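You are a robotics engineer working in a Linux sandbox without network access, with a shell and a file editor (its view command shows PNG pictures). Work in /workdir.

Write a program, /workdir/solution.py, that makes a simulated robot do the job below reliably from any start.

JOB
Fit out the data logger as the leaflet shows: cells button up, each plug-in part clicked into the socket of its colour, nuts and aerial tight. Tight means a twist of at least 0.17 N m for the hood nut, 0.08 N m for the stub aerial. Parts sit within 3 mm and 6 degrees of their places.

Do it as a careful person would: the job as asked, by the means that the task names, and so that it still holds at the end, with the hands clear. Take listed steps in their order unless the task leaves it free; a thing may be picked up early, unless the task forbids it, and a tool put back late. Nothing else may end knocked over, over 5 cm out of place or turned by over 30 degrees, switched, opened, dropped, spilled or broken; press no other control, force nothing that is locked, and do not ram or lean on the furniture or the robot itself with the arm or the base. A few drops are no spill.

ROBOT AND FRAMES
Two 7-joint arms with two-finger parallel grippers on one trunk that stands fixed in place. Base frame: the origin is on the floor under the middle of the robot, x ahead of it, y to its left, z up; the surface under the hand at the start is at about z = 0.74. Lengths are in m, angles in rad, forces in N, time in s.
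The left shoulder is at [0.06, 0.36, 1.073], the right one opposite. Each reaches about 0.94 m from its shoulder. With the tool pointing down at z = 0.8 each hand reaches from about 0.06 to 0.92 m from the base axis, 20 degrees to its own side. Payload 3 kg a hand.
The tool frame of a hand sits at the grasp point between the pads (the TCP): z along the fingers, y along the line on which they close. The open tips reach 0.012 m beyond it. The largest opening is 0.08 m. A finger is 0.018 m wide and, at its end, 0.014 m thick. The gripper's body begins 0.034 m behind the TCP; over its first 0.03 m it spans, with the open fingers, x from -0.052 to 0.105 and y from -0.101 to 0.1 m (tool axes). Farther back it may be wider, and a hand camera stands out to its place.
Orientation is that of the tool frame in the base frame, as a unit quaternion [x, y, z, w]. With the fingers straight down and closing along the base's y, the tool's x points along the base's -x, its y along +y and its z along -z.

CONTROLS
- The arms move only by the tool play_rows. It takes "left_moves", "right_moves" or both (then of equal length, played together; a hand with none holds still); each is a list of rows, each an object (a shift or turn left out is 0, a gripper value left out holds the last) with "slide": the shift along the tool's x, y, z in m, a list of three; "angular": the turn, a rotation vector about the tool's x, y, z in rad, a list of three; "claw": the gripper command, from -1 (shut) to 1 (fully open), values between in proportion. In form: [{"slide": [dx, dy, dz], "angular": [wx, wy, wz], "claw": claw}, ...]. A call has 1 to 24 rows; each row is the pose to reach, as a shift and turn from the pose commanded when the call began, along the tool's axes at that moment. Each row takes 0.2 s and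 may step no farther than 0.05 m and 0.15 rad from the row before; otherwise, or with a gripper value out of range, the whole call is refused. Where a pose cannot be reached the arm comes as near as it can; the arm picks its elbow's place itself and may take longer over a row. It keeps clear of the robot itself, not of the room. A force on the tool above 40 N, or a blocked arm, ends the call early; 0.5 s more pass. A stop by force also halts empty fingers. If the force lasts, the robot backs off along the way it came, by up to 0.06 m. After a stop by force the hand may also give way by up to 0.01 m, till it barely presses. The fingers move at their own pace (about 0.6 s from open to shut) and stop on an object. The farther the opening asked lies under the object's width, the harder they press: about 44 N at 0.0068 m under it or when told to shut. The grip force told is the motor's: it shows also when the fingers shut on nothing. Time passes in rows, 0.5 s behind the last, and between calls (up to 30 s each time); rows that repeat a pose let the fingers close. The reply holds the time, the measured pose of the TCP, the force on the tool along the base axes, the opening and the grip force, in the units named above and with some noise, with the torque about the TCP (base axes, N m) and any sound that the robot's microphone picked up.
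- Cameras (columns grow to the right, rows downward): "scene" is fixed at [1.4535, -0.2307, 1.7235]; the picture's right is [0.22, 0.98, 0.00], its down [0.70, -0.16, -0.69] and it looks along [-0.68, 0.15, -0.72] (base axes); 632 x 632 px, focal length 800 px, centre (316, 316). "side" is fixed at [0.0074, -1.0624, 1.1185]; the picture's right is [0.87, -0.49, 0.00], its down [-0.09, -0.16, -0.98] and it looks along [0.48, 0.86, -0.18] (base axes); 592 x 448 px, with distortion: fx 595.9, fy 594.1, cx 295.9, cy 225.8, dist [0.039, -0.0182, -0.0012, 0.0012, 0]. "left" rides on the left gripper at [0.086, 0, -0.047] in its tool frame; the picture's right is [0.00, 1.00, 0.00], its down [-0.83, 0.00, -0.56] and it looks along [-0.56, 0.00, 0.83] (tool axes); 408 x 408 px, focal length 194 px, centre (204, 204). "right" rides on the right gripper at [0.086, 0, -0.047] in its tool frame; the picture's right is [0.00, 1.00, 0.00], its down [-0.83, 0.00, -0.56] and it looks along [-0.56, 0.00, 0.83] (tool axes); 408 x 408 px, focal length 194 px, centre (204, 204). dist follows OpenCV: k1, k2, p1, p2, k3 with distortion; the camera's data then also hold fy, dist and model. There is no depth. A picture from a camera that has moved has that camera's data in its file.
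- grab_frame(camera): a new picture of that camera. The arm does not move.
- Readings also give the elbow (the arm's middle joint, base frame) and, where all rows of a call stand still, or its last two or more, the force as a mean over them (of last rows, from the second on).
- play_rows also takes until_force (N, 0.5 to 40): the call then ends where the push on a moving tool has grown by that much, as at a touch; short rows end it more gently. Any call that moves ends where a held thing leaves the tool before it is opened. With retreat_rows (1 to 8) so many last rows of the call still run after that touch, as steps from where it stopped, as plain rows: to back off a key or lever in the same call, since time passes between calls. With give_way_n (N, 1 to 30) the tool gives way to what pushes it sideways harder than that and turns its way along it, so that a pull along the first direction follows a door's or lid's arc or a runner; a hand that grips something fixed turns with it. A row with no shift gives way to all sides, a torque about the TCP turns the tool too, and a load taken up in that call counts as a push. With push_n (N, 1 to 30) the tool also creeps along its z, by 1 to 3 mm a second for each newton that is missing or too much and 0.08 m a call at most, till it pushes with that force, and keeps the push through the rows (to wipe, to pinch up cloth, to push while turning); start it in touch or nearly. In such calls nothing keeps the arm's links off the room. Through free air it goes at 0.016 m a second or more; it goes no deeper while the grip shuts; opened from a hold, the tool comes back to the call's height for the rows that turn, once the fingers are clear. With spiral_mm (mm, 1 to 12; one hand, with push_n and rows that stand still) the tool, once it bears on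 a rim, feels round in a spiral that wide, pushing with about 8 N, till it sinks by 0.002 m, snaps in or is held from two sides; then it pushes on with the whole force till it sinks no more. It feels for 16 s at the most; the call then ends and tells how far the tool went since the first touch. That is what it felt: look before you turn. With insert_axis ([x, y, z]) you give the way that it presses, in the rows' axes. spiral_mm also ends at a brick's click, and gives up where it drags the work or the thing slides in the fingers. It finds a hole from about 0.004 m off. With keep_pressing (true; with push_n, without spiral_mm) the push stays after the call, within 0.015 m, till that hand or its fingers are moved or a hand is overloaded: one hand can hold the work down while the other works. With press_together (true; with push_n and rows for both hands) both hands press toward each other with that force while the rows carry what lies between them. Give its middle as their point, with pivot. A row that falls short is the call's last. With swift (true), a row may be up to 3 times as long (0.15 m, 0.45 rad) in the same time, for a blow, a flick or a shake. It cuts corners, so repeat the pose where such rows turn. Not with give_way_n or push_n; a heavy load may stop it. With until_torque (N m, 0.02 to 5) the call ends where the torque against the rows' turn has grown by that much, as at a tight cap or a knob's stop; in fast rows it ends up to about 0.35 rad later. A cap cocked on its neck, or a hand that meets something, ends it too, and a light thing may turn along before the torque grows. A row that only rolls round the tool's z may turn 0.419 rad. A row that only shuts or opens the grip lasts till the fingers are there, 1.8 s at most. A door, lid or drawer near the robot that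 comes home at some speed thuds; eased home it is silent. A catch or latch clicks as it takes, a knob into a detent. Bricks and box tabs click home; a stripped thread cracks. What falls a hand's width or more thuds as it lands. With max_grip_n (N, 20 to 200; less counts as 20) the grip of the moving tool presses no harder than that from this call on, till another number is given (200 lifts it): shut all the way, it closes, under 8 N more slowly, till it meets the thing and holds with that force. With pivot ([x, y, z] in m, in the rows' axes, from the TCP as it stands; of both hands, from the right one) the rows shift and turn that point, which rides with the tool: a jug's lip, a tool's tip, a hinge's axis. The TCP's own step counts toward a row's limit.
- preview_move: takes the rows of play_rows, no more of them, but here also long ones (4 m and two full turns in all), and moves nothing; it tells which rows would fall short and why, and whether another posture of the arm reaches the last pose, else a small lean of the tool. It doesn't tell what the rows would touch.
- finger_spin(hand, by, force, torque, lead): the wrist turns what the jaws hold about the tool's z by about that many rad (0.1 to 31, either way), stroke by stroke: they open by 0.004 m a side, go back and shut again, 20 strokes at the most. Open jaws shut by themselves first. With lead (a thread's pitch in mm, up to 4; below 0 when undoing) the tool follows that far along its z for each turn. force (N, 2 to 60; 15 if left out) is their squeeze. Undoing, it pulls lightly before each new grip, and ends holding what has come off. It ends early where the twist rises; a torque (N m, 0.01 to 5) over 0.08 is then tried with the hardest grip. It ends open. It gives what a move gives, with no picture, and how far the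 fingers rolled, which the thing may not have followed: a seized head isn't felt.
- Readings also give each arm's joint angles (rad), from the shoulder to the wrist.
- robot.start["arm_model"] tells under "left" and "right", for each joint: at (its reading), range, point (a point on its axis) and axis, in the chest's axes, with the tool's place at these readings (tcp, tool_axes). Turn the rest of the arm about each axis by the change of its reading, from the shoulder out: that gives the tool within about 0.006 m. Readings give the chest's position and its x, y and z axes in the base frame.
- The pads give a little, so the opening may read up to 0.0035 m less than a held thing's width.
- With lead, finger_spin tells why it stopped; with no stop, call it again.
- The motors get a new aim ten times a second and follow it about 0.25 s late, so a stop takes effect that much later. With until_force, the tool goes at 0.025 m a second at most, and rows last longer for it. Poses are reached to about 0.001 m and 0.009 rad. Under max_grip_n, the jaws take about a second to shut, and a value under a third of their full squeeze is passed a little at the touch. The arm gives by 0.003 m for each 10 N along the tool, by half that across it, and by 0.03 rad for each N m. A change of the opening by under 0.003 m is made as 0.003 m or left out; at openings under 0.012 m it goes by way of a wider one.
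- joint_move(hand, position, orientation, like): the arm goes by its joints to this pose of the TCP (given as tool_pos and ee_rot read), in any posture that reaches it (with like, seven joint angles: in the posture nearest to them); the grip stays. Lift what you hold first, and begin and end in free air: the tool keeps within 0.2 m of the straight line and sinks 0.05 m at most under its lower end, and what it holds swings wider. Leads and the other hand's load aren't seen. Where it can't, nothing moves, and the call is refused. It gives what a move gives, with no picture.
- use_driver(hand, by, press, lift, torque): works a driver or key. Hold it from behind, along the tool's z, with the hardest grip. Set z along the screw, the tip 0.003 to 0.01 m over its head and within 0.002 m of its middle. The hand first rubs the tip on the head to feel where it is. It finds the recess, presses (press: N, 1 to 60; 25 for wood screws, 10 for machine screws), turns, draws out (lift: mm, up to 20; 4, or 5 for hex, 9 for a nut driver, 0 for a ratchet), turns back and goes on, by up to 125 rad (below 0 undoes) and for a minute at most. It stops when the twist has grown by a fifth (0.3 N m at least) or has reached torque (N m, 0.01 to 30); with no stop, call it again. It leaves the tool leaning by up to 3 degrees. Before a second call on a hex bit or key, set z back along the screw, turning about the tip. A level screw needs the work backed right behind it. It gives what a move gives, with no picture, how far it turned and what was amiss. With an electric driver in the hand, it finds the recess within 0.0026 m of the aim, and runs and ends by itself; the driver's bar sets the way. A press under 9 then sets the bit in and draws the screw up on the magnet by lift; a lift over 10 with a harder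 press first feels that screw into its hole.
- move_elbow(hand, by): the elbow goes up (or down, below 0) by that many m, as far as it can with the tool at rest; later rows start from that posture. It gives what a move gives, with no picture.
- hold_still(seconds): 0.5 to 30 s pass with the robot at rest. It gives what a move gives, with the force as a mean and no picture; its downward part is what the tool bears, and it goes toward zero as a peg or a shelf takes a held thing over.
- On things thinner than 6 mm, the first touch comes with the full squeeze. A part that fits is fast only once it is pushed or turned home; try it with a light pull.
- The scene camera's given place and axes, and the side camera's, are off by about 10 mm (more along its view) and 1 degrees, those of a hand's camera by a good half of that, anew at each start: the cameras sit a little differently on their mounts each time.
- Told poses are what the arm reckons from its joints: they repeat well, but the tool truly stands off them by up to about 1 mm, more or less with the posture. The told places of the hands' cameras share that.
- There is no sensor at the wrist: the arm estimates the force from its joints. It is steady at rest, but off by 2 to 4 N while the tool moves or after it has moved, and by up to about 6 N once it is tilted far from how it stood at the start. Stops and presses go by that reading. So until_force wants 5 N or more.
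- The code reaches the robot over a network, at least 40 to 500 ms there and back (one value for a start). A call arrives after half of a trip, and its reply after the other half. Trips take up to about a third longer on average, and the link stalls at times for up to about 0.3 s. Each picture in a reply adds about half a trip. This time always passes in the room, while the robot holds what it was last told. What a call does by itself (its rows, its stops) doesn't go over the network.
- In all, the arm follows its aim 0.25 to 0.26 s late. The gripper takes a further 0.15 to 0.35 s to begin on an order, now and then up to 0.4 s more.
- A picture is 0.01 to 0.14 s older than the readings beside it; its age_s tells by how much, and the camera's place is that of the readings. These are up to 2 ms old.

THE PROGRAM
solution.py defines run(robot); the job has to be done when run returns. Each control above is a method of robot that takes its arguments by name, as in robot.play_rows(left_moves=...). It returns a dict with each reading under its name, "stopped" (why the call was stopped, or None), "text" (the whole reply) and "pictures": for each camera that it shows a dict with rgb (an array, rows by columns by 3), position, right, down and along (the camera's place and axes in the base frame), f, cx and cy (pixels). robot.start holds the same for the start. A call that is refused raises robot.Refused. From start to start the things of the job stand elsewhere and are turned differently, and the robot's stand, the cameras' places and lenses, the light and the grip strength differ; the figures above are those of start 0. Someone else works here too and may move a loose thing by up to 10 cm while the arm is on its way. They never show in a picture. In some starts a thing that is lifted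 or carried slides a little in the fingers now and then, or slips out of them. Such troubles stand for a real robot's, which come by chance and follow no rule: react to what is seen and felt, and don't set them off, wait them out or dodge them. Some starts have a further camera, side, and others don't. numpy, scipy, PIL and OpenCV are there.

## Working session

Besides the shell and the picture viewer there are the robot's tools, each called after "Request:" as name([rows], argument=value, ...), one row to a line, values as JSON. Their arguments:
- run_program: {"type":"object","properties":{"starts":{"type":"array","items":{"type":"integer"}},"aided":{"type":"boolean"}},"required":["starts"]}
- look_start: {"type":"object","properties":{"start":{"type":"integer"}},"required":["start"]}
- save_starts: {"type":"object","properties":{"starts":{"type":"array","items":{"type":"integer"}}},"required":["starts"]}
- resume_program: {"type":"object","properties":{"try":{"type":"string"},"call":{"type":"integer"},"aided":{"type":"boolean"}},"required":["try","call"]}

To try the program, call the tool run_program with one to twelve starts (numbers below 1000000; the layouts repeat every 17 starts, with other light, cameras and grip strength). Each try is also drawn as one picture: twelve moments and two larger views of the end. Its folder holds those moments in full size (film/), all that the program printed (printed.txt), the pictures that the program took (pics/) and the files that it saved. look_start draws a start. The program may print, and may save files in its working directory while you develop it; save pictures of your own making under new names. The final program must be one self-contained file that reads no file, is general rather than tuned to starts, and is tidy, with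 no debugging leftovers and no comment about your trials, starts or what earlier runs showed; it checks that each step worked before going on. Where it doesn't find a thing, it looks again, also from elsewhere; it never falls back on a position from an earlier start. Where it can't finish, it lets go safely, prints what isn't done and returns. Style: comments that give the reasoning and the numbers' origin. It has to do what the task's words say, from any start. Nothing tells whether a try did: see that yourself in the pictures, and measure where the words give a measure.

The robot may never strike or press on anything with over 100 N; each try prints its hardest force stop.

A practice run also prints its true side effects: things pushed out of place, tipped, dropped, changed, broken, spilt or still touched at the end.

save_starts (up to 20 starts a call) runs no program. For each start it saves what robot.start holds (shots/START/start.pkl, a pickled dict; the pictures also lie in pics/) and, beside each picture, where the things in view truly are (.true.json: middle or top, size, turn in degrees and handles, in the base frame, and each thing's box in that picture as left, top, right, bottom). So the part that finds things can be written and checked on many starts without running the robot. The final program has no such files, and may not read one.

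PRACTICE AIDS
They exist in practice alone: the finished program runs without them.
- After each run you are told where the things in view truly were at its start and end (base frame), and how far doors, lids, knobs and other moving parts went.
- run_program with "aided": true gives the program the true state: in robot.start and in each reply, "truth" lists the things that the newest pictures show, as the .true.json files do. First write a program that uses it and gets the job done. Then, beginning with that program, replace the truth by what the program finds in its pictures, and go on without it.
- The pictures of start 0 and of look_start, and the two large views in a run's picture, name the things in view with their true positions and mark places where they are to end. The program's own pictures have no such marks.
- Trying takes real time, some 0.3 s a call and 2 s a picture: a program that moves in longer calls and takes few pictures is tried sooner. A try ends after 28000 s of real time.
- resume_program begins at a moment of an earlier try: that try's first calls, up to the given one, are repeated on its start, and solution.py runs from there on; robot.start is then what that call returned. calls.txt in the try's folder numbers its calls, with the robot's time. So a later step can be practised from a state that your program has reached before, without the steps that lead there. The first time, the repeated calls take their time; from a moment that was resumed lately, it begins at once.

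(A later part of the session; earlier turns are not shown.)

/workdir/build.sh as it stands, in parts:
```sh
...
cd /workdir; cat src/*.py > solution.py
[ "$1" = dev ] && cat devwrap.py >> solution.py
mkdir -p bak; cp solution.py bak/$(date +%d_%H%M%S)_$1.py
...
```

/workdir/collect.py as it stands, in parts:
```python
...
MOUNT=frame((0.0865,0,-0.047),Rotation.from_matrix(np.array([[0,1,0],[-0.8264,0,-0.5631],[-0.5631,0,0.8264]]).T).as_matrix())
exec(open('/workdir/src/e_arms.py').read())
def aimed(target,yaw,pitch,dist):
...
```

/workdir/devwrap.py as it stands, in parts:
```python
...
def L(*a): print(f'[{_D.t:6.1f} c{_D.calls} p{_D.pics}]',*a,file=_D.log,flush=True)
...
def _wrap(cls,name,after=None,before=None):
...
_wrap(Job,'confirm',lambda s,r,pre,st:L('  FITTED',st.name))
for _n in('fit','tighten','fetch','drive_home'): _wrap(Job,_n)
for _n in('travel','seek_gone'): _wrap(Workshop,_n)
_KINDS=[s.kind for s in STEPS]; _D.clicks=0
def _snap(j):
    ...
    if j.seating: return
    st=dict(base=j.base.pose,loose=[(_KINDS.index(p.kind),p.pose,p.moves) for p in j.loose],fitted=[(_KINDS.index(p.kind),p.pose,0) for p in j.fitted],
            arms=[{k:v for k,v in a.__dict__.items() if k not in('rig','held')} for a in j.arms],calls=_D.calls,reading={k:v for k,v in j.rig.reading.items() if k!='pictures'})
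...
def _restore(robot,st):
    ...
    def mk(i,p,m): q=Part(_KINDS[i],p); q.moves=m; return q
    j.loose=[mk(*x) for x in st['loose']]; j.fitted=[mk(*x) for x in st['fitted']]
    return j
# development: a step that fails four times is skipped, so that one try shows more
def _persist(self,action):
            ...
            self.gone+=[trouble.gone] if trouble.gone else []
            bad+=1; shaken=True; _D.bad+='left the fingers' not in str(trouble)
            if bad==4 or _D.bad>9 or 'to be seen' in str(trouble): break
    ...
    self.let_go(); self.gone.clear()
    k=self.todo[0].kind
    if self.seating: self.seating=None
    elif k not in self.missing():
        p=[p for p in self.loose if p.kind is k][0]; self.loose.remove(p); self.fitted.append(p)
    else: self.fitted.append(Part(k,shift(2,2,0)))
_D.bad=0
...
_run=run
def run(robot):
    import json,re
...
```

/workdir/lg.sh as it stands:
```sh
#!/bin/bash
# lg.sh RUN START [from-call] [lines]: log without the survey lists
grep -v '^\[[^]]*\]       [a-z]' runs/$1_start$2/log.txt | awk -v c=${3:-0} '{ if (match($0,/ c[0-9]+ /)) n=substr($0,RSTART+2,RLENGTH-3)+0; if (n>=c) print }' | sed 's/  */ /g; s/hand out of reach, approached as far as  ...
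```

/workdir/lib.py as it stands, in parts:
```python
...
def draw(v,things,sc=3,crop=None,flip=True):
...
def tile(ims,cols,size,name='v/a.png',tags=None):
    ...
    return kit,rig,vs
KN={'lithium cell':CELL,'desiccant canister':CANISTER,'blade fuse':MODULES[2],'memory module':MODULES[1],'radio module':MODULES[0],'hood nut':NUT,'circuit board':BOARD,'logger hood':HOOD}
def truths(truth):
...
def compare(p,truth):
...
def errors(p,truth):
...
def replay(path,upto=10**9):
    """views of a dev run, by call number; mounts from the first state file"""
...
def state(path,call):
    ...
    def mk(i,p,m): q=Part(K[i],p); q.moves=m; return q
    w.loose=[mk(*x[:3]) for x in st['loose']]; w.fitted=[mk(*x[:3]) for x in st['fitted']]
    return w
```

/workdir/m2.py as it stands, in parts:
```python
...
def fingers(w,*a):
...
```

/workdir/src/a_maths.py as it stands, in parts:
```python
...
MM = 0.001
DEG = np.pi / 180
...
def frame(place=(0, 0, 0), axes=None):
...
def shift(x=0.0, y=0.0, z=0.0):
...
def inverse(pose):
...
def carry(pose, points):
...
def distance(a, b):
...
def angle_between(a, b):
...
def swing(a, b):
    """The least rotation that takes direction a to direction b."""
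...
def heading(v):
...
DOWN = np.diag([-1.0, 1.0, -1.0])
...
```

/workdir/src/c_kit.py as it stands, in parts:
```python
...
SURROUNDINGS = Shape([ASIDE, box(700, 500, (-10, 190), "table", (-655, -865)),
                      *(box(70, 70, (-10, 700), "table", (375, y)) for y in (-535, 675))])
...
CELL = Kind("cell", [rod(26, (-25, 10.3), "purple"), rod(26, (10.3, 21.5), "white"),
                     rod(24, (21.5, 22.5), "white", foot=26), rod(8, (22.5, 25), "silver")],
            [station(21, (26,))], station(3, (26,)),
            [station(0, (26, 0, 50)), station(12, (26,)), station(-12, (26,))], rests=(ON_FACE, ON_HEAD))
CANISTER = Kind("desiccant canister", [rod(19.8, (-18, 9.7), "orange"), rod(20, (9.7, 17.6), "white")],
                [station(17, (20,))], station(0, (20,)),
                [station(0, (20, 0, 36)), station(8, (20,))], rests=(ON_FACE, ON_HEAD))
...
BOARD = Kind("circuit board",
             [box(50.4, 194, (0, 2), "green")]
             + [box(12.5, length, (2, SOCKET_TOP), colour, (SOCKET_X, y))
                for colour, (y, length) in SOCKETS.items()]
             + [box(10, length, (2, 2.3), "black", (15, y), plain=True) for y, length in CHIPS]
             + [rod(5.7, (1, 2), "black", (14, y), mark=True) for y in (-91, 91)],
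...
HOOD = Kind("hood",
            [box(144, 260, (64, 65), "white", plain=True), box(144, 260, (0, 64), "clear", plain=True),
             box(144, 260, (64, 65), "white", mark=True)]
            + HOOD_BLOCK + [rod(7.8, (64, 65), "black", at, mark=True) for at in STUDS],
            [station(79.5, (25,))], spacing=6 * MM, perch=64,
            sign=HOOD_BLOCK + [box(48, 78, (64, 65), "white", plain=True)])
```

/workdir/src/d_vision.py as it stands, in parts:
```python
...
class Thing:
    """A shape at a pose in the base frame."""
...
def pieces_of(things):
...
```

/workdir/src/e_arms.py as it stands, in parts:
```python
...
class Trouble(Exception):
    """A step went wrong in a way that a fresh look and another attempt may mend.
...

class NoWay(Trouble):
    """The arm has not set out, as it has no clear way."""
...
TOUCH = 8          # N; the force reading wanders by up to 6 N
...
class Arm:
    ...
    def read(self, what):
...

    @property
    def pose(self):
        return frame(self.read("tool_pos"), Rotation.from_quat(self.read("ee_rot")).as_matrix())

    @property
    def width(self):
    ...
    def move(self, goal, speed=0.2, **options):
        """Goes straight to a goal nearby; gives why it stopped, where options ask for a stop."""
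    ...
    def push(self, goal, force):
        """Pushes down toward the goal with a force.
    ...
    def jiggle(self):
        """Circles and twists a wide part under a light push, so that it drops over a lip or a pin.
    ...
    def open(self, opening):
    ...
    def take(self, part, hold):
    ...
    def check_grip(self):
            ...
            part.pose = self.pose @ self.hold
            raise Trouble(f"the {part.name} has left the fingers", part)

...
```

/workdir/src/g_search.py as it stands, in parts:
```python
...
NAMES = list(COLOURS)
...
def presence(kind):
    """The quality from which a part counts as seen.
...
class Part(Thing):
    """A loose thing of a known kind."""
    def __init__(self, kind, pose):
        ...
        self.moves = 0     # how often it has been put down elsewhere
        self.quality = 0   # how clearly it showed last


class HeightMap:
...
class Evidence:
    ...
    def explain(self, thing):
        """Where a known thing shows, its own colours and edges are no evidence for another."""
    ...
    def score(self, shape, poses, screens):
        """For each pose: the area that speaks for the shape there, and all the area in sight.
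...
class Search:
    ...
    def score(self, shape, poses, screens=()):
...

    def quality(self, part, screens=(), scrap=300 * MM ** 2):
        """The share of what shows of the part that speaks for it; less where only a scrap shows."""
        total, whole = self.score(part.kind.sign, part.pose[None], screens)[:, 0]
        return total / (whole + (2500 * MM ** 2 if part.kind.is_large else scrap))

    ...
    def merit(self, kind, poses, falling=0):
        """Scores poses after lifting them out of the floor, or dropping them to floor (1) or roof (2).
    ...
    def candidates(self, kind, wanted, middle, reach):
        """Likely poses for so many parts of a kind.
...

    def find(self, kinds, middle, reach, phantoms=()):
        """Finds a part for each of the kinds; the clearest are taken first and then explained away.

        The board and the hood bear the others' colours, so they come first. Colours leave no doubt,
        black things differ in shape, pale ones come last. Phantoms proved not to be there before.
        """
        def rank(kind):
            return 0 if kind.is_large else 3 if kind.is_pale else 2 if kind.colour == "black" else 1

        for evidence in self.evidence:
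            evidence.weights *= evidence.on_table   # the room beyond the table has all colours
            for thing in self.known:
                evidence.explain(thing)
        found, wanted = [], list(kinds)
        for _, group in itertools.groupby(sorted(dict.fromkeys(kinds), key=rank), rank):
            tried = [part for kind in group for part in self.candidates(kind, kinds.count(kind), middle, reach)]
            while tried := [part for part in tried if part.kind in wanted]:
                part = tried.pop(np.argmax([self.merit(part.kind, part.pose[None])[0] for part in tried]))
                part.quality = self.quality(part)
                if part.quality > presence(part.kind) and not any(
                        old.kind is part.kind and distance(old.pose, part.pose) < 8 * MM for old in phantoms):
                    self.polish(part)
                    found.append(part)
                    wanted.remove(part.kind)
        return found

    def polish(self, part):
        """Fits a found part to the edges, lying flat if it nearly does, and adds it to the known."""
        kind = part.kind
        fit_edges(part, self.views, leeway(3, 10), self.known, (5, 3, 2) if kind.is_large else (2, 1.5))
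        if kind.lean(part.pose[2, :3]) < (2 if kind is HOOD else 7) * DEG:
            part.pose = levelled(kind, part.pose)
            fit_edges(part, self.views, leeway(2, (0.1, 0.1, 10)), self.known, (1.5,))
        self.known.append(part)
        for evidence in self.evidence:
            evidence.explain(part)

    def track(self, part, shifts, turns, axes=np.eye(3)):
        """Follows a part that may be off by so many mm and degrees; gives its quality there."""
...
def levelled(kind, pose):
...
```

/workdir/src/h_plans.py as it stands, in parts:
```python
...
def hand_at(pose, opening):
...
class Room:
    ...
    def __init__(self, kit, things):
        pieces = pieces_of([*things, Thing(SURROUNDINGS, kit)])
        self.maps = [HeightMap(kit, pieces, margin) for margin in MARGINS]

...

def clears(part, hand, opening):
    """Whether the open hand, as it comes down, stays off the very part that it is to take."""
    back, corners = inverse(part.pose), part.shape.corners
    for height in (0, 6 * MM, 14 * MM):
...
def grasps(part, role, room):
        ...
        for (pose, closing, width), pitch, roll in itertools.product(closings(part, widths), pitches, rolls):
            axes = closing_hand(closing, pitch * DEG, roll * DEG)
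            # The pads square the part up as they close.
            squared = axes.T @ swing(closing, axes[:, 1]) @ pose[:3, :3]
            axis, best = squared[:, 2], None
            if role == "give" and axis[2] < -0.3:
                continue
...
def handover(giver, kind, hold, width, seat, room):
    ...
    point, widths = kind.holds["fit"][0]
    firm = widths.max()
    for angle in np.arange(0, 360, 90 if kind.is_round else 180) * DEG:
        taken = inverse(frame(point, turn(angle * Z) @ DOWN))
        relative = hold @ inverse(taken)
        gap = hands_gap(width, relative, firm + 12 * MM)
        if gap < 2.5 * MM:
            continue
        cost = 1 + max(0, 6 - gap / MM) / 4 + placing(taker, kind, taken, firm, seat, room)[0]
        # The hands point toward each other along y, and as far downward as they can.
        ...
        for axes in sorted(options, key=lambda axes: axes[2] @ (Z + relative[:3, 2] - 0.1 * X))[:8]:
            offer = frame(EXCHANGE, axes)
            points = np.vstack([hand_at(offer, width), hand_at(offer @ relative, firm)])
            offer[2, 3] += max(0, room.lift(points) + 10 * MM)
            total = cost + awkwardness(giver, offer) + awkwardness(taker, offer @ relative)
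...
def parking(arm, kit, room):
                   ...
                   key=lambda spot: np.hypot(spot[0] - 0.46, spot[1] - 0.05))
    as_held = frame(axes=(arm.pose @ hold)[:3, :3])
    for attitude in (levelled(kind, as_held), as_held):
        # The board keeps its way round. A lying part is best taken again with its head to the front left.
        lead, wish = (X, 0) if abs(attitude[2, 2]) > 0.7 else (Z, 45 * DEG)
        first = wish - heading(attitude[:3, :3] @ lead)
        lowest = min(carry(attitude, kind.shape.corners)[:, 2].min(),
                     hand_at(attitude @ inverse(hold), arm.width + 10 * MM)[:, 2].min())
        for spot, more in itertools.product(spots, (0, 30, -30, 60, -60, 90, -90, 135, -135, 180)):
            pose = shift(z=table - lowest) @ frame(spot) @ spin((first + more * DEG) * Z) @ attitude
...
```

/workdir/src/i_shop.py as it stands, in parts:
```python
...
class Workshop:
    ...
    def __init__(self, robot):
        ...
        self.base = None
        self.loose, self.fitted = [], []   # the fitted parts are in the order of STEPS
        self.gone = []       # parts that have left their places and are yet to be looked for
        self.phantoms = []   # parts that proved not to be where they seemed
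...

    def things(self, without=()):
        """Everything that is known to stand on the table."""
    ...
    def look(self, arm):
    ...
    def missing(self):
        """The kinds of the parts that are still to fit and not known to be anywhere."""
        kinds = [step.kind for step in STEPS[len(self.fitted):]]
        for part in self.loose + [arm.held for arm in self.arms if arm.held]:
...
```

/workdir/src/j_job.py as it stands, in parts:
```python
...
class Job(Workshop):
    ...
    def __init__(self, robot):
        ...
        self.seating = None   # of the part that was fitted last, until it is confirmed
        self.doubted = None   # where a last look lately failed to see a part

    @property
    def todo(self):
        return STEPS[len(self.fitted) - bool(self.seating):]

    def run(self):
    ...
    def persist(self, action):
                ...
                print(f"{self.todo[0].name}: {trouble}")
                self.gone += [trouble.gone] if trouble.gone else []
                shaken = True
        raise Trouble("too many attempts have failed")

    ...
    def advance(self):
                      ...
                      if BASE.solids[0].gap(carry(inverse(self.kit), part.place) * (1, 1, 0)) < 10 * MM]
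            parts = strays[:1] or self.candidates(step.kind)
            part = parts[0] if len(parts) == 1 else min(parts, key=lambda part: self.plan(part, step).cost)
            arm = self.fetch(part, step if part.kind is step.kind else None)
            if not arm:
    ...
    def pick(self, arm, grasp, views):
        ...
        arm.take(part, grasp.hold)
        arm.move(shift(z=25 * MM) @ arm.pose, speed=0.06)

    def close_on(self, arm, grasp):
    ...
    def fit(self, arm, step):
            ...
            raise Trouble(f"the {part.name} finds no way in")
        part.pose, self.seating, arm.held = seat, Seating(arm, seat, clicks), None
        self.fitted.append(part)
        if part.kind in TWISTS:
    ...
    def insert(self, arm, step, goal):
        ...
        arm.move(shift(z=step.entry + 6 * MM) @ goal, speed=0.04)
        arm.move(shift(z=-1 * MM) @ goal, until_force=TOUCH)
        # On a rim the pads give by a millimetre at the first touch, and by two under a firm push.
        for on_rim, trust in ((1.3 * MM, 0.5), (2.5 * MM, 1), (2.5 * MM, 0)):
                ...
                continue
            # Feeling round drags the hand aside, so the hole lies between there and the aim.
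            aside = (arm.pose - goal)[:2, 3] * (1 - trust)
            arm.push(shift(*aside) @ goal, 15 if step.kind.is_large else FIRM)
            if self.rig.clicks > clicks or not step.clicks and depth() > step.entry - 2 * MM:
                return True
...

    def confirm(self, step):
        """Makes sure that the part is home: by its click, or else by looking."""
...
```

```bash
cd /workdir && cp -r src bak/src_ctx7 && python - <<'EOF'
import re
def sub(f,a,b,n=1):
    s=open(f).read(); assert s.count(a)>=1,(f,a); assert n!=1 or s.count(a)==1,(f,a,s.count(a)); open(f,'w').write(s.replace(a,b))
J='src/j_job.py'; H='src/h_plans.py'; I='src/i_shop.py'; G='src/g_search.py'; E='src/e_arms.py'
# 1 insert
sub(J,'''        arm.move(shift(z=-1 * MM) @ goal, until_force=TOUCH)
''','''        arm.move(shift(z=-1 * MM) @ goal, speed=0.012, until_force=TOUCH)
''')
sub(J,'''            # Feeling round drags the hand aside, so the hole lies between there and the aim.
            aside = (arm.pose - goal)[:2, 3] * (1 - trust)
            arm.push(shift(*aside) @ goal, 15 if step.kind.is_large else FIRM)
''','''            if step.kind is not HOOD:
                # Feeling round drags the hand aside, so the hole lies between there and the aim.
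                aside = (arm.pose - goal)[:2, 3] * (1 - trust)
                arm.push(shift(*aside) @ goal, 15 if step.kind is BOARD else FIRM)
            elif depth() < step.entry - 2 * MM:
                arm.jiggle()
''')
# 4 aligned grasp
sub(H,'''            axes = closing_hand(closing, pitch * DEG, roll * DEG)
            # The pads square the part up as they close.
''','''            axes = closing_hand(closing, pitch * DEG, roll * DEG)
            # The pads square a small part up as they close; with a large one the hand leans along.
            if kind.is_large:
                axes = swing(closing * (1, 1, 0), closing) @ axes
''')
# 5 closed hand
sub(H,'''def clears(part, hand, opening):
    """Whether the open hand, as it comes down, stays off the very part that it is to take."""
    back, corners''','''def clears(part, hand, opening, width, room):
    """Whether the open hand stays off the part as it comes down, and then closes on nothing else."""
    if room.crowding(hand_at(hand, width)) == np.inf:
        return False
    back, corners''')
sub(H,'clears(part, hand, opening):','clears(part, hand, opening, width, room):',2)
sub(J,'''        arm.move(shift(z=25 * MM) @ arm.pose, speed=0.06)
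''','''        if arm.move(shift(z=25 * MM) @ arm.pose, until_force=FIRM):
            arm.open(grasp.opening)
            raise Trouble(f"the {part.name} doesn't come free", part)
''')
# 6 parking
sub(H,'''    as_held = frame(axes=(arm.pose @ hold)[:3, :3])
    for attitude in (levelled(kind, as_held), as_held):
''','''    as_held = frame(axes=DOWN @ hold[:3, :3])
    for attitude, allowance in ((levelled(kind, as_held), 8 * MM), (as_held, 20 * MM)):
''')
sub(H,'''        lowest = min(carry(attitude, kind.shape.corners)[:, 2].min(),
                     hand_at(attitude @ inverse(hold), arm.width + 10 * MM)[:, 2].min())
''','''        underside = carry(attitude, kind.shape.corners)[:, 2].min()
        lowest = min(underside, hand_at(attitude @ inverse(hold), arm.width + 10 * MM)[:, 2].min())
        if underside - lowest > allowance:   # the hand would touch down first, and the part fall
            continue
''')
# 7 exchange
sub(H,'''        pieces = pieces_of([*things, Thing(SURROUNDINGS, kit)])
''','''        self.kit, pieces = kit, pieces_of([*things, Thing(SURROUNDINGS, kit)])
''')
sub(H,'''    firm = widths.max()
''','''    firm = widths.max()
    # What would roll off the table if it fell is passed above the base, whose rim would catch it.
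    # The hands come and go sideways, so there they have to stay above the studs.
    place, lowest = EXCHANGE, 0
    if kind in (CELL, CANISTER):
        place = carry(room.kit, (-20 * MM, 0, 98 * MM))
        lowest = place[2]
''')
sub(H,'''            offer = frame(EXCHANGE, axes)
''','''            offer = frame(place, axes)
''')
sub(H,'''max(0, room.lift(points) + 10 * MM)''','''max(0, room.lift(points) + 10 * MM, lowest - points[:, 2].min())''')
# 8 audit
sub(E,'''class NoWay(Trouble):''','''class Fall(Trouble):
    """A part has slipped out of the fingers."""


class NoWay(Trouble):''')
sub(E,'''raise Trouble(f"the {part.name} has left the fingers", part)''','''raise Fall(f"the {part.name} has left the fingers", part)''')
sub(G,'''        self.quality = 0   # how clearly it showed last
''','''        self.quality = 0   # how clearly it showed last
        self.step = None   # in which it was fitted
''')
sub(I,'''        self.loose, self.fitted = [], []   # the fitted parts are in the order of STEPS
''','''        self.loose, self.fitted = [], []
''')
sub(I,'''    def things(self, without=()):''','''    @property
    def open_steps(self):
        return [step for step in STEPS if not any(part.step is step for part in self.fitted)]

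    def things(self, without=()):''')
sub(I,'''for step in STEPS[len(self.fitted):]]''','''for step in self.open_steps]''')
sub(J,'''        return STEPS[len(self.fitted) - bool(self.seating):]
''','''        return ([self.seating.part.step] if self.seating else []) + self.open_steps
''')
sub(J,'''        self.doubted = None   # where a last look lately failed to see a part
''','''        self.doubted = None   # where a last look lately failed to see a part
        self.jolted = False   # whether a falling part may have hit the fitted ones
''')
sub(J,'''                self.gone += [trouble.gone] if trouble.gone else []
''','''                self.gone += [trouble.gone] if trouble.gone else []
                self.jolted |= isinstance(trouble, Fall)
''')
sub(J,'''            parts = strays[:1] or self.candidates(step.kind)
''','''            if self.jolted and not any(part.kind is HOOD for part in strays):
                self.recheck()
            parts = strays[:1] or self.candidates(step.kind)
''')
sub(J,'''step if part.kind is step.kind else None)''','''step if part.kind is step.kind and not self.jolted else None)''')
sub(J,'''        part.pose, self.seating, arm.held = seat, Seating(arm, seat, clicks), None
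''','''        part.pose, part.step = seat, step
        self.seating, arm.held = Seating(arm, seat, clicks), None
''')
s=open(J).read()
i=s.index('    def confirm(self, step):'); k=s.index('def run(robot):')
s=s[:i]+'''    def errors(self, part, seat, views):
        """Whether a part is off its seat, and whether it stands too high."""
        part.pose = seat
        quality = self.search(views, [part]).track(part, (1, 1, 5), 1 if part.kind.is_large else (2, 2, 1))
        *aside, above = part.place - seat[:3, 3]
        tilted = angle_between(part.pose[:3, 2], seat[:3, 2]) > 5 * DEG
        return quality < presence(part.kind) or np.hypot(*aside) > 3 * MM or tilted, above > 2.5 * MM

    def confirm(self, step):
        """Makes sure that the part is home: by its click, or else by looking."""
        seating = self.seating
        part, seat, large = seating.part, seating.seat, step.kind.is_large
        if not (step.clicks and self.rig.clicks > seating.clicks):
            views = [self.look(seating.arm)]
            # One view will do for a small part that looks right.
            off, high = self.errors(part, seat, views)
            if large or off or high:
                off, high = self.errors(part, seat, views + self.look_round(part))
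            if off or high and large:
                self.seating = None
                raise Trouble(f"the {part.name} is not in its place", self.fitted.pop())
            if (high or step.clicks) and not seating.felt_home:
                raise Trouble(f"the {part.name} is not home yet")
        part.pose = frame((*part.place[:2], seat[2, 3]), swing(part.pose[:3, 2], Z) @ part.pose[:3, :3])
        self.seating = None

    def recheck(self):
        """Makes sure that the parts which merely stand in their seats still do."""
        covered = any(part.kind is HOOD for part in self.fitted)
        for part in [part for part in self.fitted if part.kind in (CELL, CANISTER) and not covered]:
            seat = part.pose
            off, _ = self.errors(part, seat, self.look_round(part))
            part.pose = seat
            if off:
                self.fitted.remove(part)
                raise Trouble(f"the {part.name} has been knocked out of its seat", part)
        self.jolted = False


'''+s[k:]
open(J,'w').write(s)
# dev harness
D='devwrap.py'
sub(D,"fitted=[(_KINDS.index(p.kind),p.pose,0) for p in j.fitted],","fitted=[(_KINDS.index(p.kind),p.pose,0) for p in j.fitted],steps=[STEPS.index(p.step) for p in j.fitted],")
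sub(D,"""j.fitted=[mk(*x) for x in st['fitted']]
""","""j.fitted=[mk(*x) for x in st['fitted']]; j.jolted=False
    for p,i in zip(j.fitted,st.get('steps',range(17))): p.step=STEPS[i]
""")
sub(D,"            bad+=1; shaken=True;","            self.jolted|=isinstance(trouble,Fall); bad+=1; shaken=True;")
sub(D,"    k=self.todo[0].kind\n","    k=self.todo[0].kind; step=self.todo[0]\n")
sub(D,"self.loose.remove(p); self.fitted.append(p)\n    else: self.fitted.append(Part(k,shift(2,2,0)))","self.loose.remove(p); self.fitted.append(p); p.step=step\n    else: self.fitted.append(Part(k,shift(2,2,0))); self.fitted[-1].step=step")
sub(D,"for _n in('fit','tighten','fetch','drive_home'): _wrap(Job,_n)","for _n in('fit','tighten','fetch','drive_home','recheck'): _wrap(Job,_n)\n_wrap(Arm,'jiggle',lambda a,r,pre:L('  jiggle moved',(a.pose-pre)[:3,3]*1000),lambda a:a.pose)")
sub('lib.py',"""w.fitted=[mk(*x[:3]) for x in st['fitted']]
""","""w.fitted=[mk(*x[:3]) for x in st['fitted']]; w.jolted=False
    for p,i in zip(w.fitted,st.get('steps',range(17))): p.step=STEPS[i]
""")
EOF
python chk.py; cat t11.py t18.py t7.py tj.py t17.py; ls runs | tail -30
```

```text
undefined set()
attrs? set()
once []
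long 9
from lib import *
def setup(path,call):
    r=recs(path); w=state(path,call)
    class Rb: start=r[0]
    w.rig=Rig(Rb); w.arms=w.rig.arms
    st=pickle.load(open(sorted(glob.glob(path+'/state*.pkl'))[0],'rb'))
    for a,d in zip(w.arms,st['arms']): a.mount=d['mount']; a.light=d['light']
    w.rig.reading=[x for n,x in r[1:call+1] if n!='grab_frame' and not isinstance(x,str)][-1]
    return w
def arc(a,goal):
    q0,q1=a.read('joint angles'),a.solve(goal); P=np.array([a.forward(q)[0][:3,3] for q in np.linspace(q0,q1,30)])
    d=unit(P[-1]-P[0]); off=(P-P[0])-np.outer((P-P[0])@d,d)
    print('goal',goal[:3,3]*1000,lean_and_yaw(goal),'\n',q0,q1,'dev',np.linalg.norm(off,axis=1).max(),'sink',min(P[0,2],P[-1,2])-P[:,2].min())
if __name__=='__main__':
    w=setup('runs/014_start2',506); R=w.arms[1]
    w.travel=lambda a,g,o=None: arc(a,g); w.look=lambda a:None
    w.tour(R,[(-0.27,-0.18)],0.04)
    w=setup('runs/014_start9',240); R=w.arms[1]
    w2=state('runs/014_start9',360)
    for p in w2.loose:
        if p.kind.is_large: print(p.name,p.pose)
    part=[p for p in w.loose if p.kind is CANISTER][0]; w.loose.remove(part)
    hold=inverse(R.pose)@shift(z=0.051)@part.pose
    h=handover(R,CANISTER,hold,R.width,w.seat_of(w.todo[0])[1],w.room()); arc(R,h.offer)
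    w=setup('runs/014_start9',92); R=w.arms[1]
    def tr(a,g,o=None):
        arc(a,g); print(w.room().lift(hand_at(g,WIDEST)),[a.solve(shift(z=z)@g) for z in (0.02,0.05,0.1)])
    w.travel=tr; w.look=lambda a:None
    t=np.array([0.765,-0.125,0.775]); w.view_of(R,t,t+(0.03,0,0.135))
from lib import *
import re,tr
ALL=[s.kind for s in STEPS]
for path in sys.argv[1:]:
    path='runs/'+path
    c=[int(re.search(r' c(\d+) ',l)[1]) for l in open(path+'/log.txt') if 'survey missing' in l][0]
    rig,vs=replay(path,c); w=state(path,10**4); w.loose=[]; w.fitted=[]; w.arms=rig.arms
    views=list(vs.values())[1:19]; truth=rig.robot.start['truth']
    t0=time.time(); found=w.search(views).find(ALL,carry(w.kit,(-0.04,-0.04,0)),(0.33,0.49))
    print(path,len(views),'found',len(found),round(time.time()-t0,1))
    for p in found:
        if p.kind.is_large: print('   ',p.name,round(p.quality,2),errors(p,truth))
        else: show(p,truth)
from lib import *
ALL=[s.kind for s in STEPS]
ims=[]
for n in map(int,sys.argv[1:]):
    kit,rig,vs=calibrated(n); truth=rig.robot.start['truth']
    sv=[v for v in vs if v.tag in('survey','hood','base')]
    W=Workshop(rig.robot); W.base=Thing(BASE,rig.kit)
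    t0=time.time()
    S=W.search(sv); t1=time.time()
    found=S.find(ALL,carry(rig.kit,[-0.03,-0.04,0]),(0.32,0.47))
    print(n,'time',round(t1-t0,1),round(time.time()-t1,1),len(found))
    for p in found:
        if p.kind.is_large: print('   ',p.name,(p.place-kit)*1000,heading(p.pose[:,0])/DEG,angle_between(p.pose[:3,2],Z)/DEG,p.quality)
        else: show(p,truth)
    ims.append(draw(sv[4],found,2))
    pickle.dump([(ALL.index(p.kind),p.pose) for p in found],open(f'v/found{n}.pkl','wb'))
tile(ims,3,540)
from lib import *
import tr
def truth_job(n):
    """a Job with the layout's true parts (no aerial; flips guessed)"""
    class Rb: start=pickle.load(open(f'/workdir/shots/{n}/start.pkl','rb'))
    J=Job(Rb); T=tr.truth(n); b=[t for t in T if t['name']=='circuit board'][0]['centre']
    J.base=Thing(BASE,frame((b[0]-0.147,b[1],0.75)))
    k=0
    for t in T:
        kind=KN.get(t['name'])
        if t['name']=='terminal plug': kind=PLUGS[k%4]; k+=1
        if kind is None: continue
        yaw=t['yaw']*DEG+(90*DEG if kind is BOARD else 0)
        axes=turn(yaw*Z)@turn(t['tilt']*DEG*X)
        J.loose.append(Part(kind,frame(np.array(t['centre'])-axes@kind.shape.middle,axes)))
    return J
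def desc(p):
    if p is None or p.arm is None: return 'NONE'
    g=p.grasp; l,y=lean_and_yaw(g.pose)
    return f'{p.arm.name[0]} {p.role:4} cost {p.cost:.1f}/{g.cost:.1f} yaw {y/DEG:.0f} lean {l/DEG} w {g.width*1000:.0f}/{g.opening*1000:.0f} at {g.pose[:3,3]*1000}'
from tj import *
from t11 import setup
for n in (12,14):
    J=truth_job(n); b=J.candidates(BOARD)[0]; t0=time.time()
    J.fetch=lambda p,s=None:print('fetch',desc(J.plan(p,s)))
    print(n,J.secure_board(),round(time.time()-t0,1))
for path,call,kind in (('runs/015_start2',744,MODULES[1]),('runs/015_start13',256,CELL)):
    w=setup(path,call)
    import re
    print([l.strip()[:150] for l in open(path+'/log.txt') if abs(int((re.search(r' c(\d+) ',l) or [0,0])[1])-call)<25 and ('inspect' in l or 'TROUBLE' in l or 'STEP' in l)])
    for p in w.loose:
        if p.kind is kind:
            t0=time.time(); pl=w.plan(p,w.todo[0]); t1=time.time()
            o=best_plan(w.arms,p,{'free':0},w.room([p]),None)
            print(p.name,(carry(inverse(w.kit),p.place))*1000,desc(pl),round(t1-t0,1),'| odd',desc(o),round(time.time()-t1,1),len(list(odd_grasps(p,w.room([p])))))
009_start2
009_start4
009_start7
009_start9
010_start2
010_start9
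011_start9
012_start2
012_start5
012_start9
013_start2
014_start2
014_start5
014_start9
015_start0
015_start12
015_start13
015_start2
015_start5
015_start9
016_start1
016_start10
016_start11
016_start12
016_start4
016_start6
016_start7
016_start8
017_start0
017_start12
```

```bash
cd /workdir && W=200 ./lg.sh 016 6 185 22; echo; W=200 ./lg.sh 016 1 940 40
```

```text
[ 298.8 c187 p44] push: before [0.2 0. 0.4] after [ 0.7 -0.6 0.3] 
[ 298.8 c187 p44] inserted True [ 0.8 -0.6 0.3]
[ 302.4 c191 p45] track cell moved [ 0.3 0.2 0.9 0.1 -0.4 -0. ] q 0.54 ERR [-0.3 0.2 1.3] tilt 0/0
[ 302.4 c191 p45] FITTED cell 3
[ 302.4 c191 p45] STEP cell 4 cpu 62
[ 326.9 c204 p48] track cell moved [ 0.5 0.5 -1.3 0.1 -0.3 1.1] q 0.12 ERR [ 0.4 -1.3 -0.9] tilt 0/0
[ 326.9 c204 p48] inspect 0 cell [ 889.4 -273.3 764.1] q 0.12 ERR [ 0.4 -1.3 -0.9] tilt 0/0 moved 1.5
[ 326.9 c204 p48] TROUBLE in fetch : the cell is not where it was
[ 337.9 c213 p51] found 0 of 1 in 3 views
[ 379.5 c244 p61] found 0 of 1 in 10 views
[ 443.1 c294 p77] found 0 of 1 in 22 views
[ 495.1 c335 p90] found 0 of 1 in 19 views
[ 495.1 c335 p90] survey missing ['cell']
[ 495.1 c335 p90] STEP cell 4 cpu 76
[ 495.1 c335 p90] TROUBLE in advance : no cell is to be seen
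[ 495.1 c335 p90] SKIPPED cell 4
[ 495.1 c335 p90] STEP desiccant canister cpu 76
[ 512.7 c345 p93] inspect 3 desiccant canister [ 778.4 -230.2 766.3] q 0.53 ERR [ 0.4 -1.2 -1.9] tilt 0/0 moved 0.7
[ 512.7 c345 p93] pick desiccant canister right fit cost 0.0/0.0 yaw 31 lean 0 w 20/29 at [ 778.4 -230.2 783.3]
[ 520.3 c349 p94] track desiccant canister moved [-0.1 0.5 0. 0. -0. 0.1] q 0.65 ERR [ 0.3 -0.7 -1.9] tilt 0/0
[ 528.9 c356 p95] track desiccant canister moved [ 0.1 0.1 0.2 0.1 -0.6 0. ] q 0.56 ERR [ 1. 0.1 -1.6] tilt 1/0
[ 528.9 c356 p95] track desiccant canister moved [ 0.1 0.1 0.2 0.1 -0.2 0. ] q 0.55 ERR [ 1. 0.1 -1.6] tilt 0/0

[1522.1 c948 p176] track hood moved [-1.2 0.1 -0.2 0.1 0.1 0.2] q 0.25 ERR [ 0. -1.1 -0.2] tilt 0/0
[1522.1 c948 p176] track hood moved [-1.4 0. -0.1 0.2 0. -0. ] q 0.25 ERR [ 0. -1.2 -0.3] tilt 0/0
[1525.7 c950 p176] call play_rows {'until_force': 8} -> stopped in row 2 (left hand): the force on the tool changed by as much as was asked; the commanded pose now lies on the row's line, as far along
[1528.2 c951 p176] call play_rows {'until_force': 15} -> stopped in row 9 (left hand): the force on the tool changed by as much as was asked; the commanded pose now lies on the row's line, as far alon
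[1528.2 c951 p176] push: before [ 0.1 -0.3 4.3] after [ 0.2 -0.2 4.2] 
[1530.8 c952 p176] call play_rows {'until_force': 15} -> stopped in row 10 (left hand): the force on the tool changed by as much as was asked; the commanded pose now lies on the row's line, as far alo
[1530.8 c952 p176] push: before [ 0.3 -0.6 4.2] after [ 0.2 -0.6 4.2] 
[1533.5 c953 p176] call play_rows {'until_force': 15} -> stopped in row 10 (left hand): the force on the tool changed by as much as was asked; the commanded pose now lies on the row's line, as far alo
[1533.5 c953 p176] push: before [0. 0. 4.2] after [0. 0. 4.1] 
[1533.5 c953 p176] inserted True [ 0.2 -0.6 4.1]
[1536.6 c957 p177] track hood moved [ 0.3 0.2 4.6 -0.1 -0.7 0.1] q 0.36 ERR [-0.5 -0.2 -0.2] tilt 1/0
[1547.6 c967 p180] track hood moved [ 0.1 0.5 4.5 -0.1 -0.2 0.1] q 0.46 ERR [-0.3 0.1 -0.2] tilt 0/0
[1547.6 c967 p180] TROUBLE in confirm : the hood is not in its place
[1560.0 c976 p183] found 0 of 1 in 3 views
[1601.8 c1007 p193] found 0 of 1 in 10 views
[1673.2 c1057 p209] found 0 of 1 in 22 views
[1735.4 c1096 p221] REFUSED joint_move it found no way there; nothing moved
[1735.4 c1096 p221] args {'hand': 'left', 'position': [0.06972571627548166, 0.3678044903245373, 1.1362760621201502], 'like': [-2.78234, -1.5987450315380476, -0.1276334325396711, 2.8133632881878605, 0.
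[1735.4 c1097 p221] REFUSED joint_move it found no way there; nothing moved
[1735.4 c1097 p221] args {'hand': 'left', 'position': [0.06972571627548166, 0.4178044903245373, 1.1862760621201502], 'like': [-1.4010833036383747, -1.64788, 7.537679913431627e-05, 2.6981934083314947, 
[1735.4 c1098 p221] REFUSED joint_move it found no way there; nothing moved
[1735.4 c1098 p221] args {'hand': 'left', 'position': [0.06972571627548166, 0.3678044903245373, 1.1362760621201502], 'like': [-2.78234, -1.5987450315380476, -0.1276334325396711, 2.8133632881878605, 0.
[1739.6 c1100 p221] REFUSED joint_move it found no way there; nothing moved
[1739.6 c1100 p221] args {'hand': 'left', 'position': [0.06972571627548166, 0.3678044903245373, 1.1362760621201502], 'like': [-2.78234, -1.5987450315380476, -0.1276334325396711, 2.8133632881878605, 0.
[1739.6 c1101 p221] REFUSED joint_move it found no way there; nothing moved
[1739.6 c1101 p221] args {'hand': 'left', 'position': [0.06972571627548166, 0.3678044903245373, 1.1362760621201502], 'like': [-2.78234, -1.5987450315380476, -0.1276334325396711, 2.8133632881878605, 0.
[1739.6 c1102 p221] REFUSED joint_move it found no way there; nothing moved
[1739.6 c1102 p221] args {'hand': 'left', 'position': [0.06972571627548166, 0.3678044903245373, 1.1362760621201502], 'like': [-2.78234, -1.5987450315380476, -0.1276334325396711, 2.8133632881878605, 0.
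[1739.6 c1102 p221] TROUBLE in travel : every move of the left arm was refused
[1739.6 c1102 p221] found 0 of 1 in 18 views
[1739.6 c1102 p221] survey missing ['hood']
[1739.6 c1102 p221] STEP hood cpu 165
[1739.6 c1102 p221] TROUBLE in advance : no hood is to be seen
[1739.6 c1102 p221] SKIPPED hood
[1739.6 c1102 p221] END cpu 165
```

```bash
cd /workdir && cat > t19.py <<'EOF'
from t11 import *
path='runs/016_start6'; rig,vs=replay(path,213); w=setup(path,204)
views=[v for c,v in vs.items() if 192<c<=204]
cell=min([p for p in w.loose if p.kind is CELL],key=lambda p:np.linalg.norm(p.place-(0.889,-0.273,0.764)))
s=w.search(views,[cell])
ims=[]
for e in s.evidence:
    v=e.view; ims.append(draw(v,[],3,(cell.place,0.06)))
for name in('purple','white'):
  for e in s.evidence:
    v=e.view; raw=v.raw; v.raw=np.dstack([np.uint8(127+127*e.colours[...,NAMES.index(name)])]*3); ims.append(draw(v,[cell] if name=='white' else [],3,(cell.place,0.06))); v.raw=raw
tile(ims,3,300)
print(s.quality(cell))
for sh in (CELL.shape,CELL.body):
    print(s.score(sh,cell.pose[None])[:,0]/MM**2, s.score(sh,cell.pose[None],[cell])[:,0]/MM**2)
EOF
python t19.py
```

```text
0.09576264765448443
[ 869.23 8776.88] [ 901.13 8579.8 ]
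[-781.22 4524.56] [ 968.8  2214.77]
```

View /workdir/v/a.png

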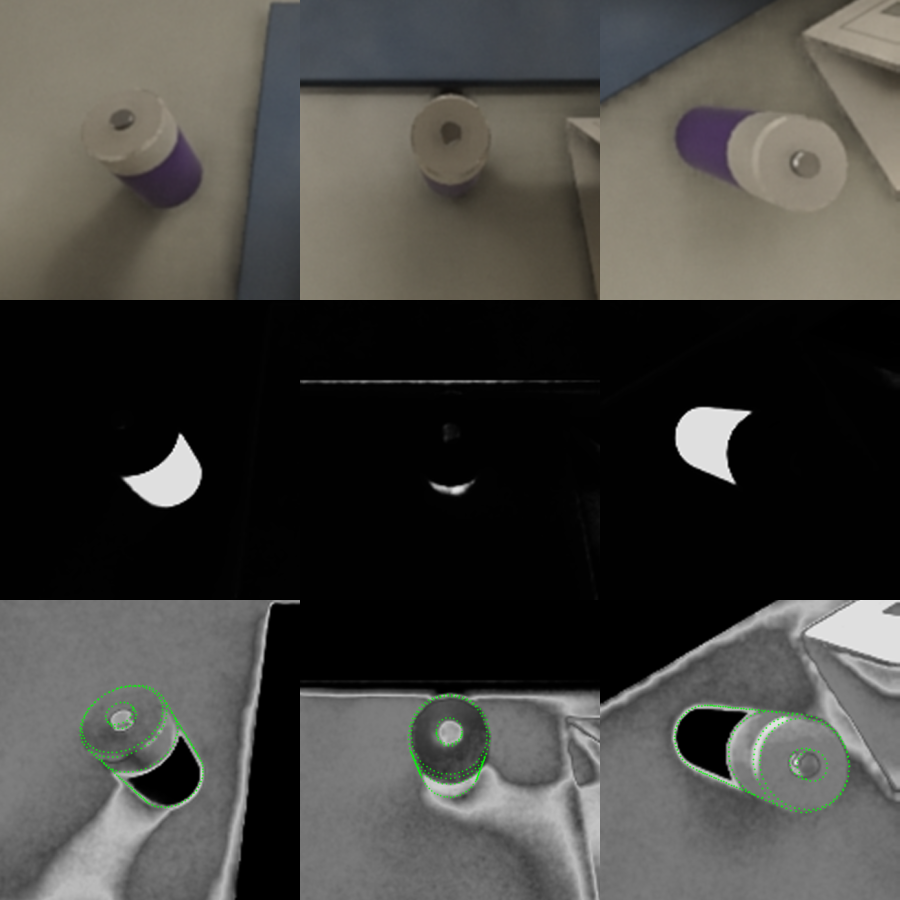

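```bash
cd /workdir && python - <<'EOF'
def sub(f,a,b,n=1):
    s=open(f).read(); assert s.count(a)>=1,(f,a); assert n!=1 or s.count(a)==1,(f,a,s.count(a)); open(f,'w').write(s.replace(a,b))
G='src/g_search.py'
sub(G,'''    def quality(self, part, screens=(), scrap=300 * MM ** 2):
        """The share of what shows of the part that speaks for it; less where only a scrap shows."""
        total, whole = self.score(part.kind.sign, part.pose[None], screens)[:, 0]
''','''    def quality(self, part, screens=(), scrap=300 * MM ** 2, piece=None):
        """The share of what shows of the part that speaks for it; less where only a scrap shows."""
        total, whole = self.score(piece or part.kind.sign, part.pose[None], screens)[:, 0]
''')
s=open(G).read()
i=s.index('    def find(self, kinds'); k=s.index('    def polish(self')
s=s[:i]+'''    def find(self, kinds, middle, reach, phantoms=()):
        """Finds a part for each of the kinds; the clearest are taken first and then explained away.

        The hood may cover known things, so it is sought before these are explained away. The board
        bears the others' colours, so it comes next. Colours leave no doubt, black things differ in
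        shape, pale ones come last. Phantoms proved not to be there before.
        """
        def rank(kind):
            return 0 if kind is BOARD else 3 if kind.is_pale else 2 if kind.colour == "black" else 1

        for evidence in self.evidence:
            evidence.weights *= evidence.on_table   # the room beyond the table has all colours
        known = list(self.known)
        found = self.choose([kind for kind in kinds if kind is HOOD], middle, reach, phantoms)
        for evidence, thing in itertools.product(self.evidence, known):
            evidence.explain(thing)
        for _, group in itertools.groupby(sorted((kind for kind in kinds if kind is not HOOD), key=rank), rank):
            found += self.choose(list(group), middle, reach, phantoms)
        return found

    def choose(self, wanted, middle, reach, phantoms):
        """Finds parts of kinds that may be taken for each other, the best match first."""
        found, tried = [], [part for kind in dict.fromkeys(wanted)
                            for part in self.candidates(kind, wanted.count(kind), middle, reach)]
        while tried := [part for part in tried if part.kind in wanted]:
            part = tried.pop(np.argmax([self.merit(part.kind, part.pose[None])[0] for part in tried]))
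            part.quality = self.quality(part)
            if part.kind in (CELL, CANISTER):   # their white caps may look just like the table
                part.quality = max(part.quality, 0.6 * self.quality(part, [part], piece=part.kind.body))
            if part.quality > presence(part.kind) and not any(
                    old.kind is part.kind and distance(old.pose, part.pose) < 8 * MM for old in phantoms):
                self.polish(part)
                found.append(part)
                wanted.remove(part.kind)
        return found

'''+s[k:]
open(G,'w').write(s)
EOF
cat > t20.py <<'EOF'
from t11 import *
import re
def hoodtruth(v):
    t=[t for t in (v.truth or []) if t['name']=='logger hood']; return t and (np.round(np.array(t[0]['centre'])*1000),t[0]['tilt'],t[0]['yaw'])
def case(path,c0,c1,mid=None,reach=0.15):
    rig,vs=replay(path,c1); w=setup(path,c1)
    w.loose=[p for p in w.loose if p.kind is not HOOD]; w.fitted=[p for p in w.fitted if p.kind is not HOOD]
    views=[v for c,v in vs.items() if c0<c<=c1]
    tt=[hoodtruth(v) for v in views if hoodtruth(v)]
    m=np.array(tt[0][0])/1000+(0.02,-0.02,0) if mid is None else carry(w.kit,mid)
    s=w.search(views); t0=time.time(); 
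    for e in s.evidence: e.weights*=e.on_table
    cs=s.candidates(HOOD,1,m,reach)
    print(path,c1,len(views),tt[:1],round(time.time()-t0,1))
    for p in cs: print('    ',carry(p.pose,p.shape.middle)*1000,f'tilt {angle_between(p.pose[:3,2],Z)/DEG:.0f} yaw {heading(p.pose[:,0])/DEG%180:.0f} q {s.quality(p):.2f} m {s.merit(HOOD,p.pose[None])[0]/MM**2:.0f}')
    f=w.search(views).find([HOOD],m,reach)
    for p in f: print('  =>',compare(p,[v for v in views if hoodtruth(v)][0].truth) if tt else p.place,round(p.quality,2))
    return [draw(v,f,1) for v in views[:3]]
if __name__=='__main__':
    ims=case('runs/016_start1',967,976)
    for n in (11,6): print(''.join([l[:160].rstrip()+'\n' for l in open(f'runs/016_start{n}/log.txt')][[i for i,l in enumerate(open(f'runs/016_start{n}/log.txt')) if 'TEST DROP hood' in l][0]:][:14]))
EOF
python t20.py
```

```text
runs/016_start1 976 3 [(array([610.,  91., 809.]), 0, -90.0)] 0.8
     [606.11  92.49 818.17] tilt 0 yaw 178 q 0.31 m 3058
     [606.31  92.49 818.12] tilt 0 yaw 178 q 0.31 m 3065
     [660.54 122.98 806.25] tilt 2 yaw 176 q -0.02 m -203
     [636.68  29.82 817.82] tilt 1 yaw 110 q -0.02 m -202
  => hood     [-0.33  0.34 -0.21] tilt 0/0 dyaw -90 0.31
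[1740.2 c997 p182]   TEST DROP hood [622.7 117.7 937.7]
[1745.5 c1000 p182] TROUBLE in travel : the hood has left the fingers
[1753.9 c1005 p183]    call joint_move {'hand': 'left'} -> stopped (left hand): the arm was blocked (hand on something outside); the commanded pose is now the m
[1753.9 c1005 p183] TROUBLE in travel : stopped (left hand): the arm was blocked (hand on something outside); the commanded pose is now the measured one
[1760.5 c1009 p184]    call joint_move {'hand': 'left'} -> stopped (left hand): the arm was blocked (hand on something outside); the commanded pose is now the m
[1760.5 c1009 p184] TROUBLE in travel : stopped (left hand): the arm was blocked (hand on something outside); the commanded pose is now the measured one
[1767.2 c1013 p185]    call joint_move {'hand': 'left'} -> stopped (left hand): the arm was blocked (hand on something outside); the commanded pose is now the m
[1767.2 c1013 p185] TROUBLE in travel : stopped (left hand): the arm was blocked (hand on something outside); the commanded pose is now the measured one
[1767.2 c1013 p185] SKIPPED hood
[1769.9 c1014 p185] END cpu 152

[1376.7 c918 p187]   TEST DROP hood [693.5 122.1 932.1]
[1381.1 c921 p187] TROUBLE in travel : the hood has left the fingers
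[1387.2 c926 p188]    call joint_move {'hand': 'left'} -> stopped (left hand): the arm was blocked; the commanded pose is now the measured one [] [ 643.5  152.1
[1387.2 c926 p188] TROUBLE in travel : stopped (left hand): the arm was blocked; the commanded pose is now the measured one
[1391.1 c930 p189]    call joint_move {'hand': 'left'} -> stopped (left hand): the arm was blocked; the commanded pose is now the measured one [] [ 636.8  157.4
[1391.1 c930 p189] TROUBLE in travel : stopped (left hand): the arm was blocked; the commanded pose is now the measured one
[1394.8 c934 p190]    call joint_move {'hand': 'left'} -> stopped (left hand): the force on the tool passed its limit at 40 N (the readings are from after the s
[1394.8 c934 p190] TROUBLE in travel : stopped (left hand): the force on the tool passed its limit at 40 N (the readings are from after the stop); the commanded
[1394.8 c934 p190] SKIPPED hood
[1397.6 c935 p190] END cpu 127
```

```bash
cd /workdir && cat > t21.py <<'EOF'
from t20 import *
ims=case('runs/016_start11',1000,1013)+case('runs/016_start6',921,934)
tile(ims,3,400)
EOF
python t21.py
```

```text
runs/016_start11 1013 3 [(array([619., 122., 821.]), 3, -86.0)] 0.7
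     [620.44 121.1  819.15] tilt 1 yaw 5 q 0.47 m 4157
     [650.85 -28.54 804.94] tilt 1 yaw 93 q 0.15 m 1103
     [645.38 -19.28 811.15] tilt 2 yaw 88 q 0.14 m 1021
     [644.54 -18.7  804.71] tilt 1 yaw 72 q 0.14 m 969
  => hood     [-0.8  -0.13  0.89] tilt 3/3 dyaw -90 0.47
runs/016_start6 934 3 [(array([695., 118., 824.]), 21, -46.0)] 0.4
     [703.86 121.89 818.55] tilt 0 yaw 40 q 0.41 m 3535
     [706.59 117.99 810.31] tilt 1 yaw 45 q 0.40 m 3346
     [664.29  18.2  820.4 ] tilt 3 yaw 4 q 0.20 m 1633
     [702.05 121.54 818.79] tilt 0 yaw 42 q 0.40 m 3462
  => hood     [-0.15 -1.21  0.52] tilt 20/21 dyaw 89 0.41
```

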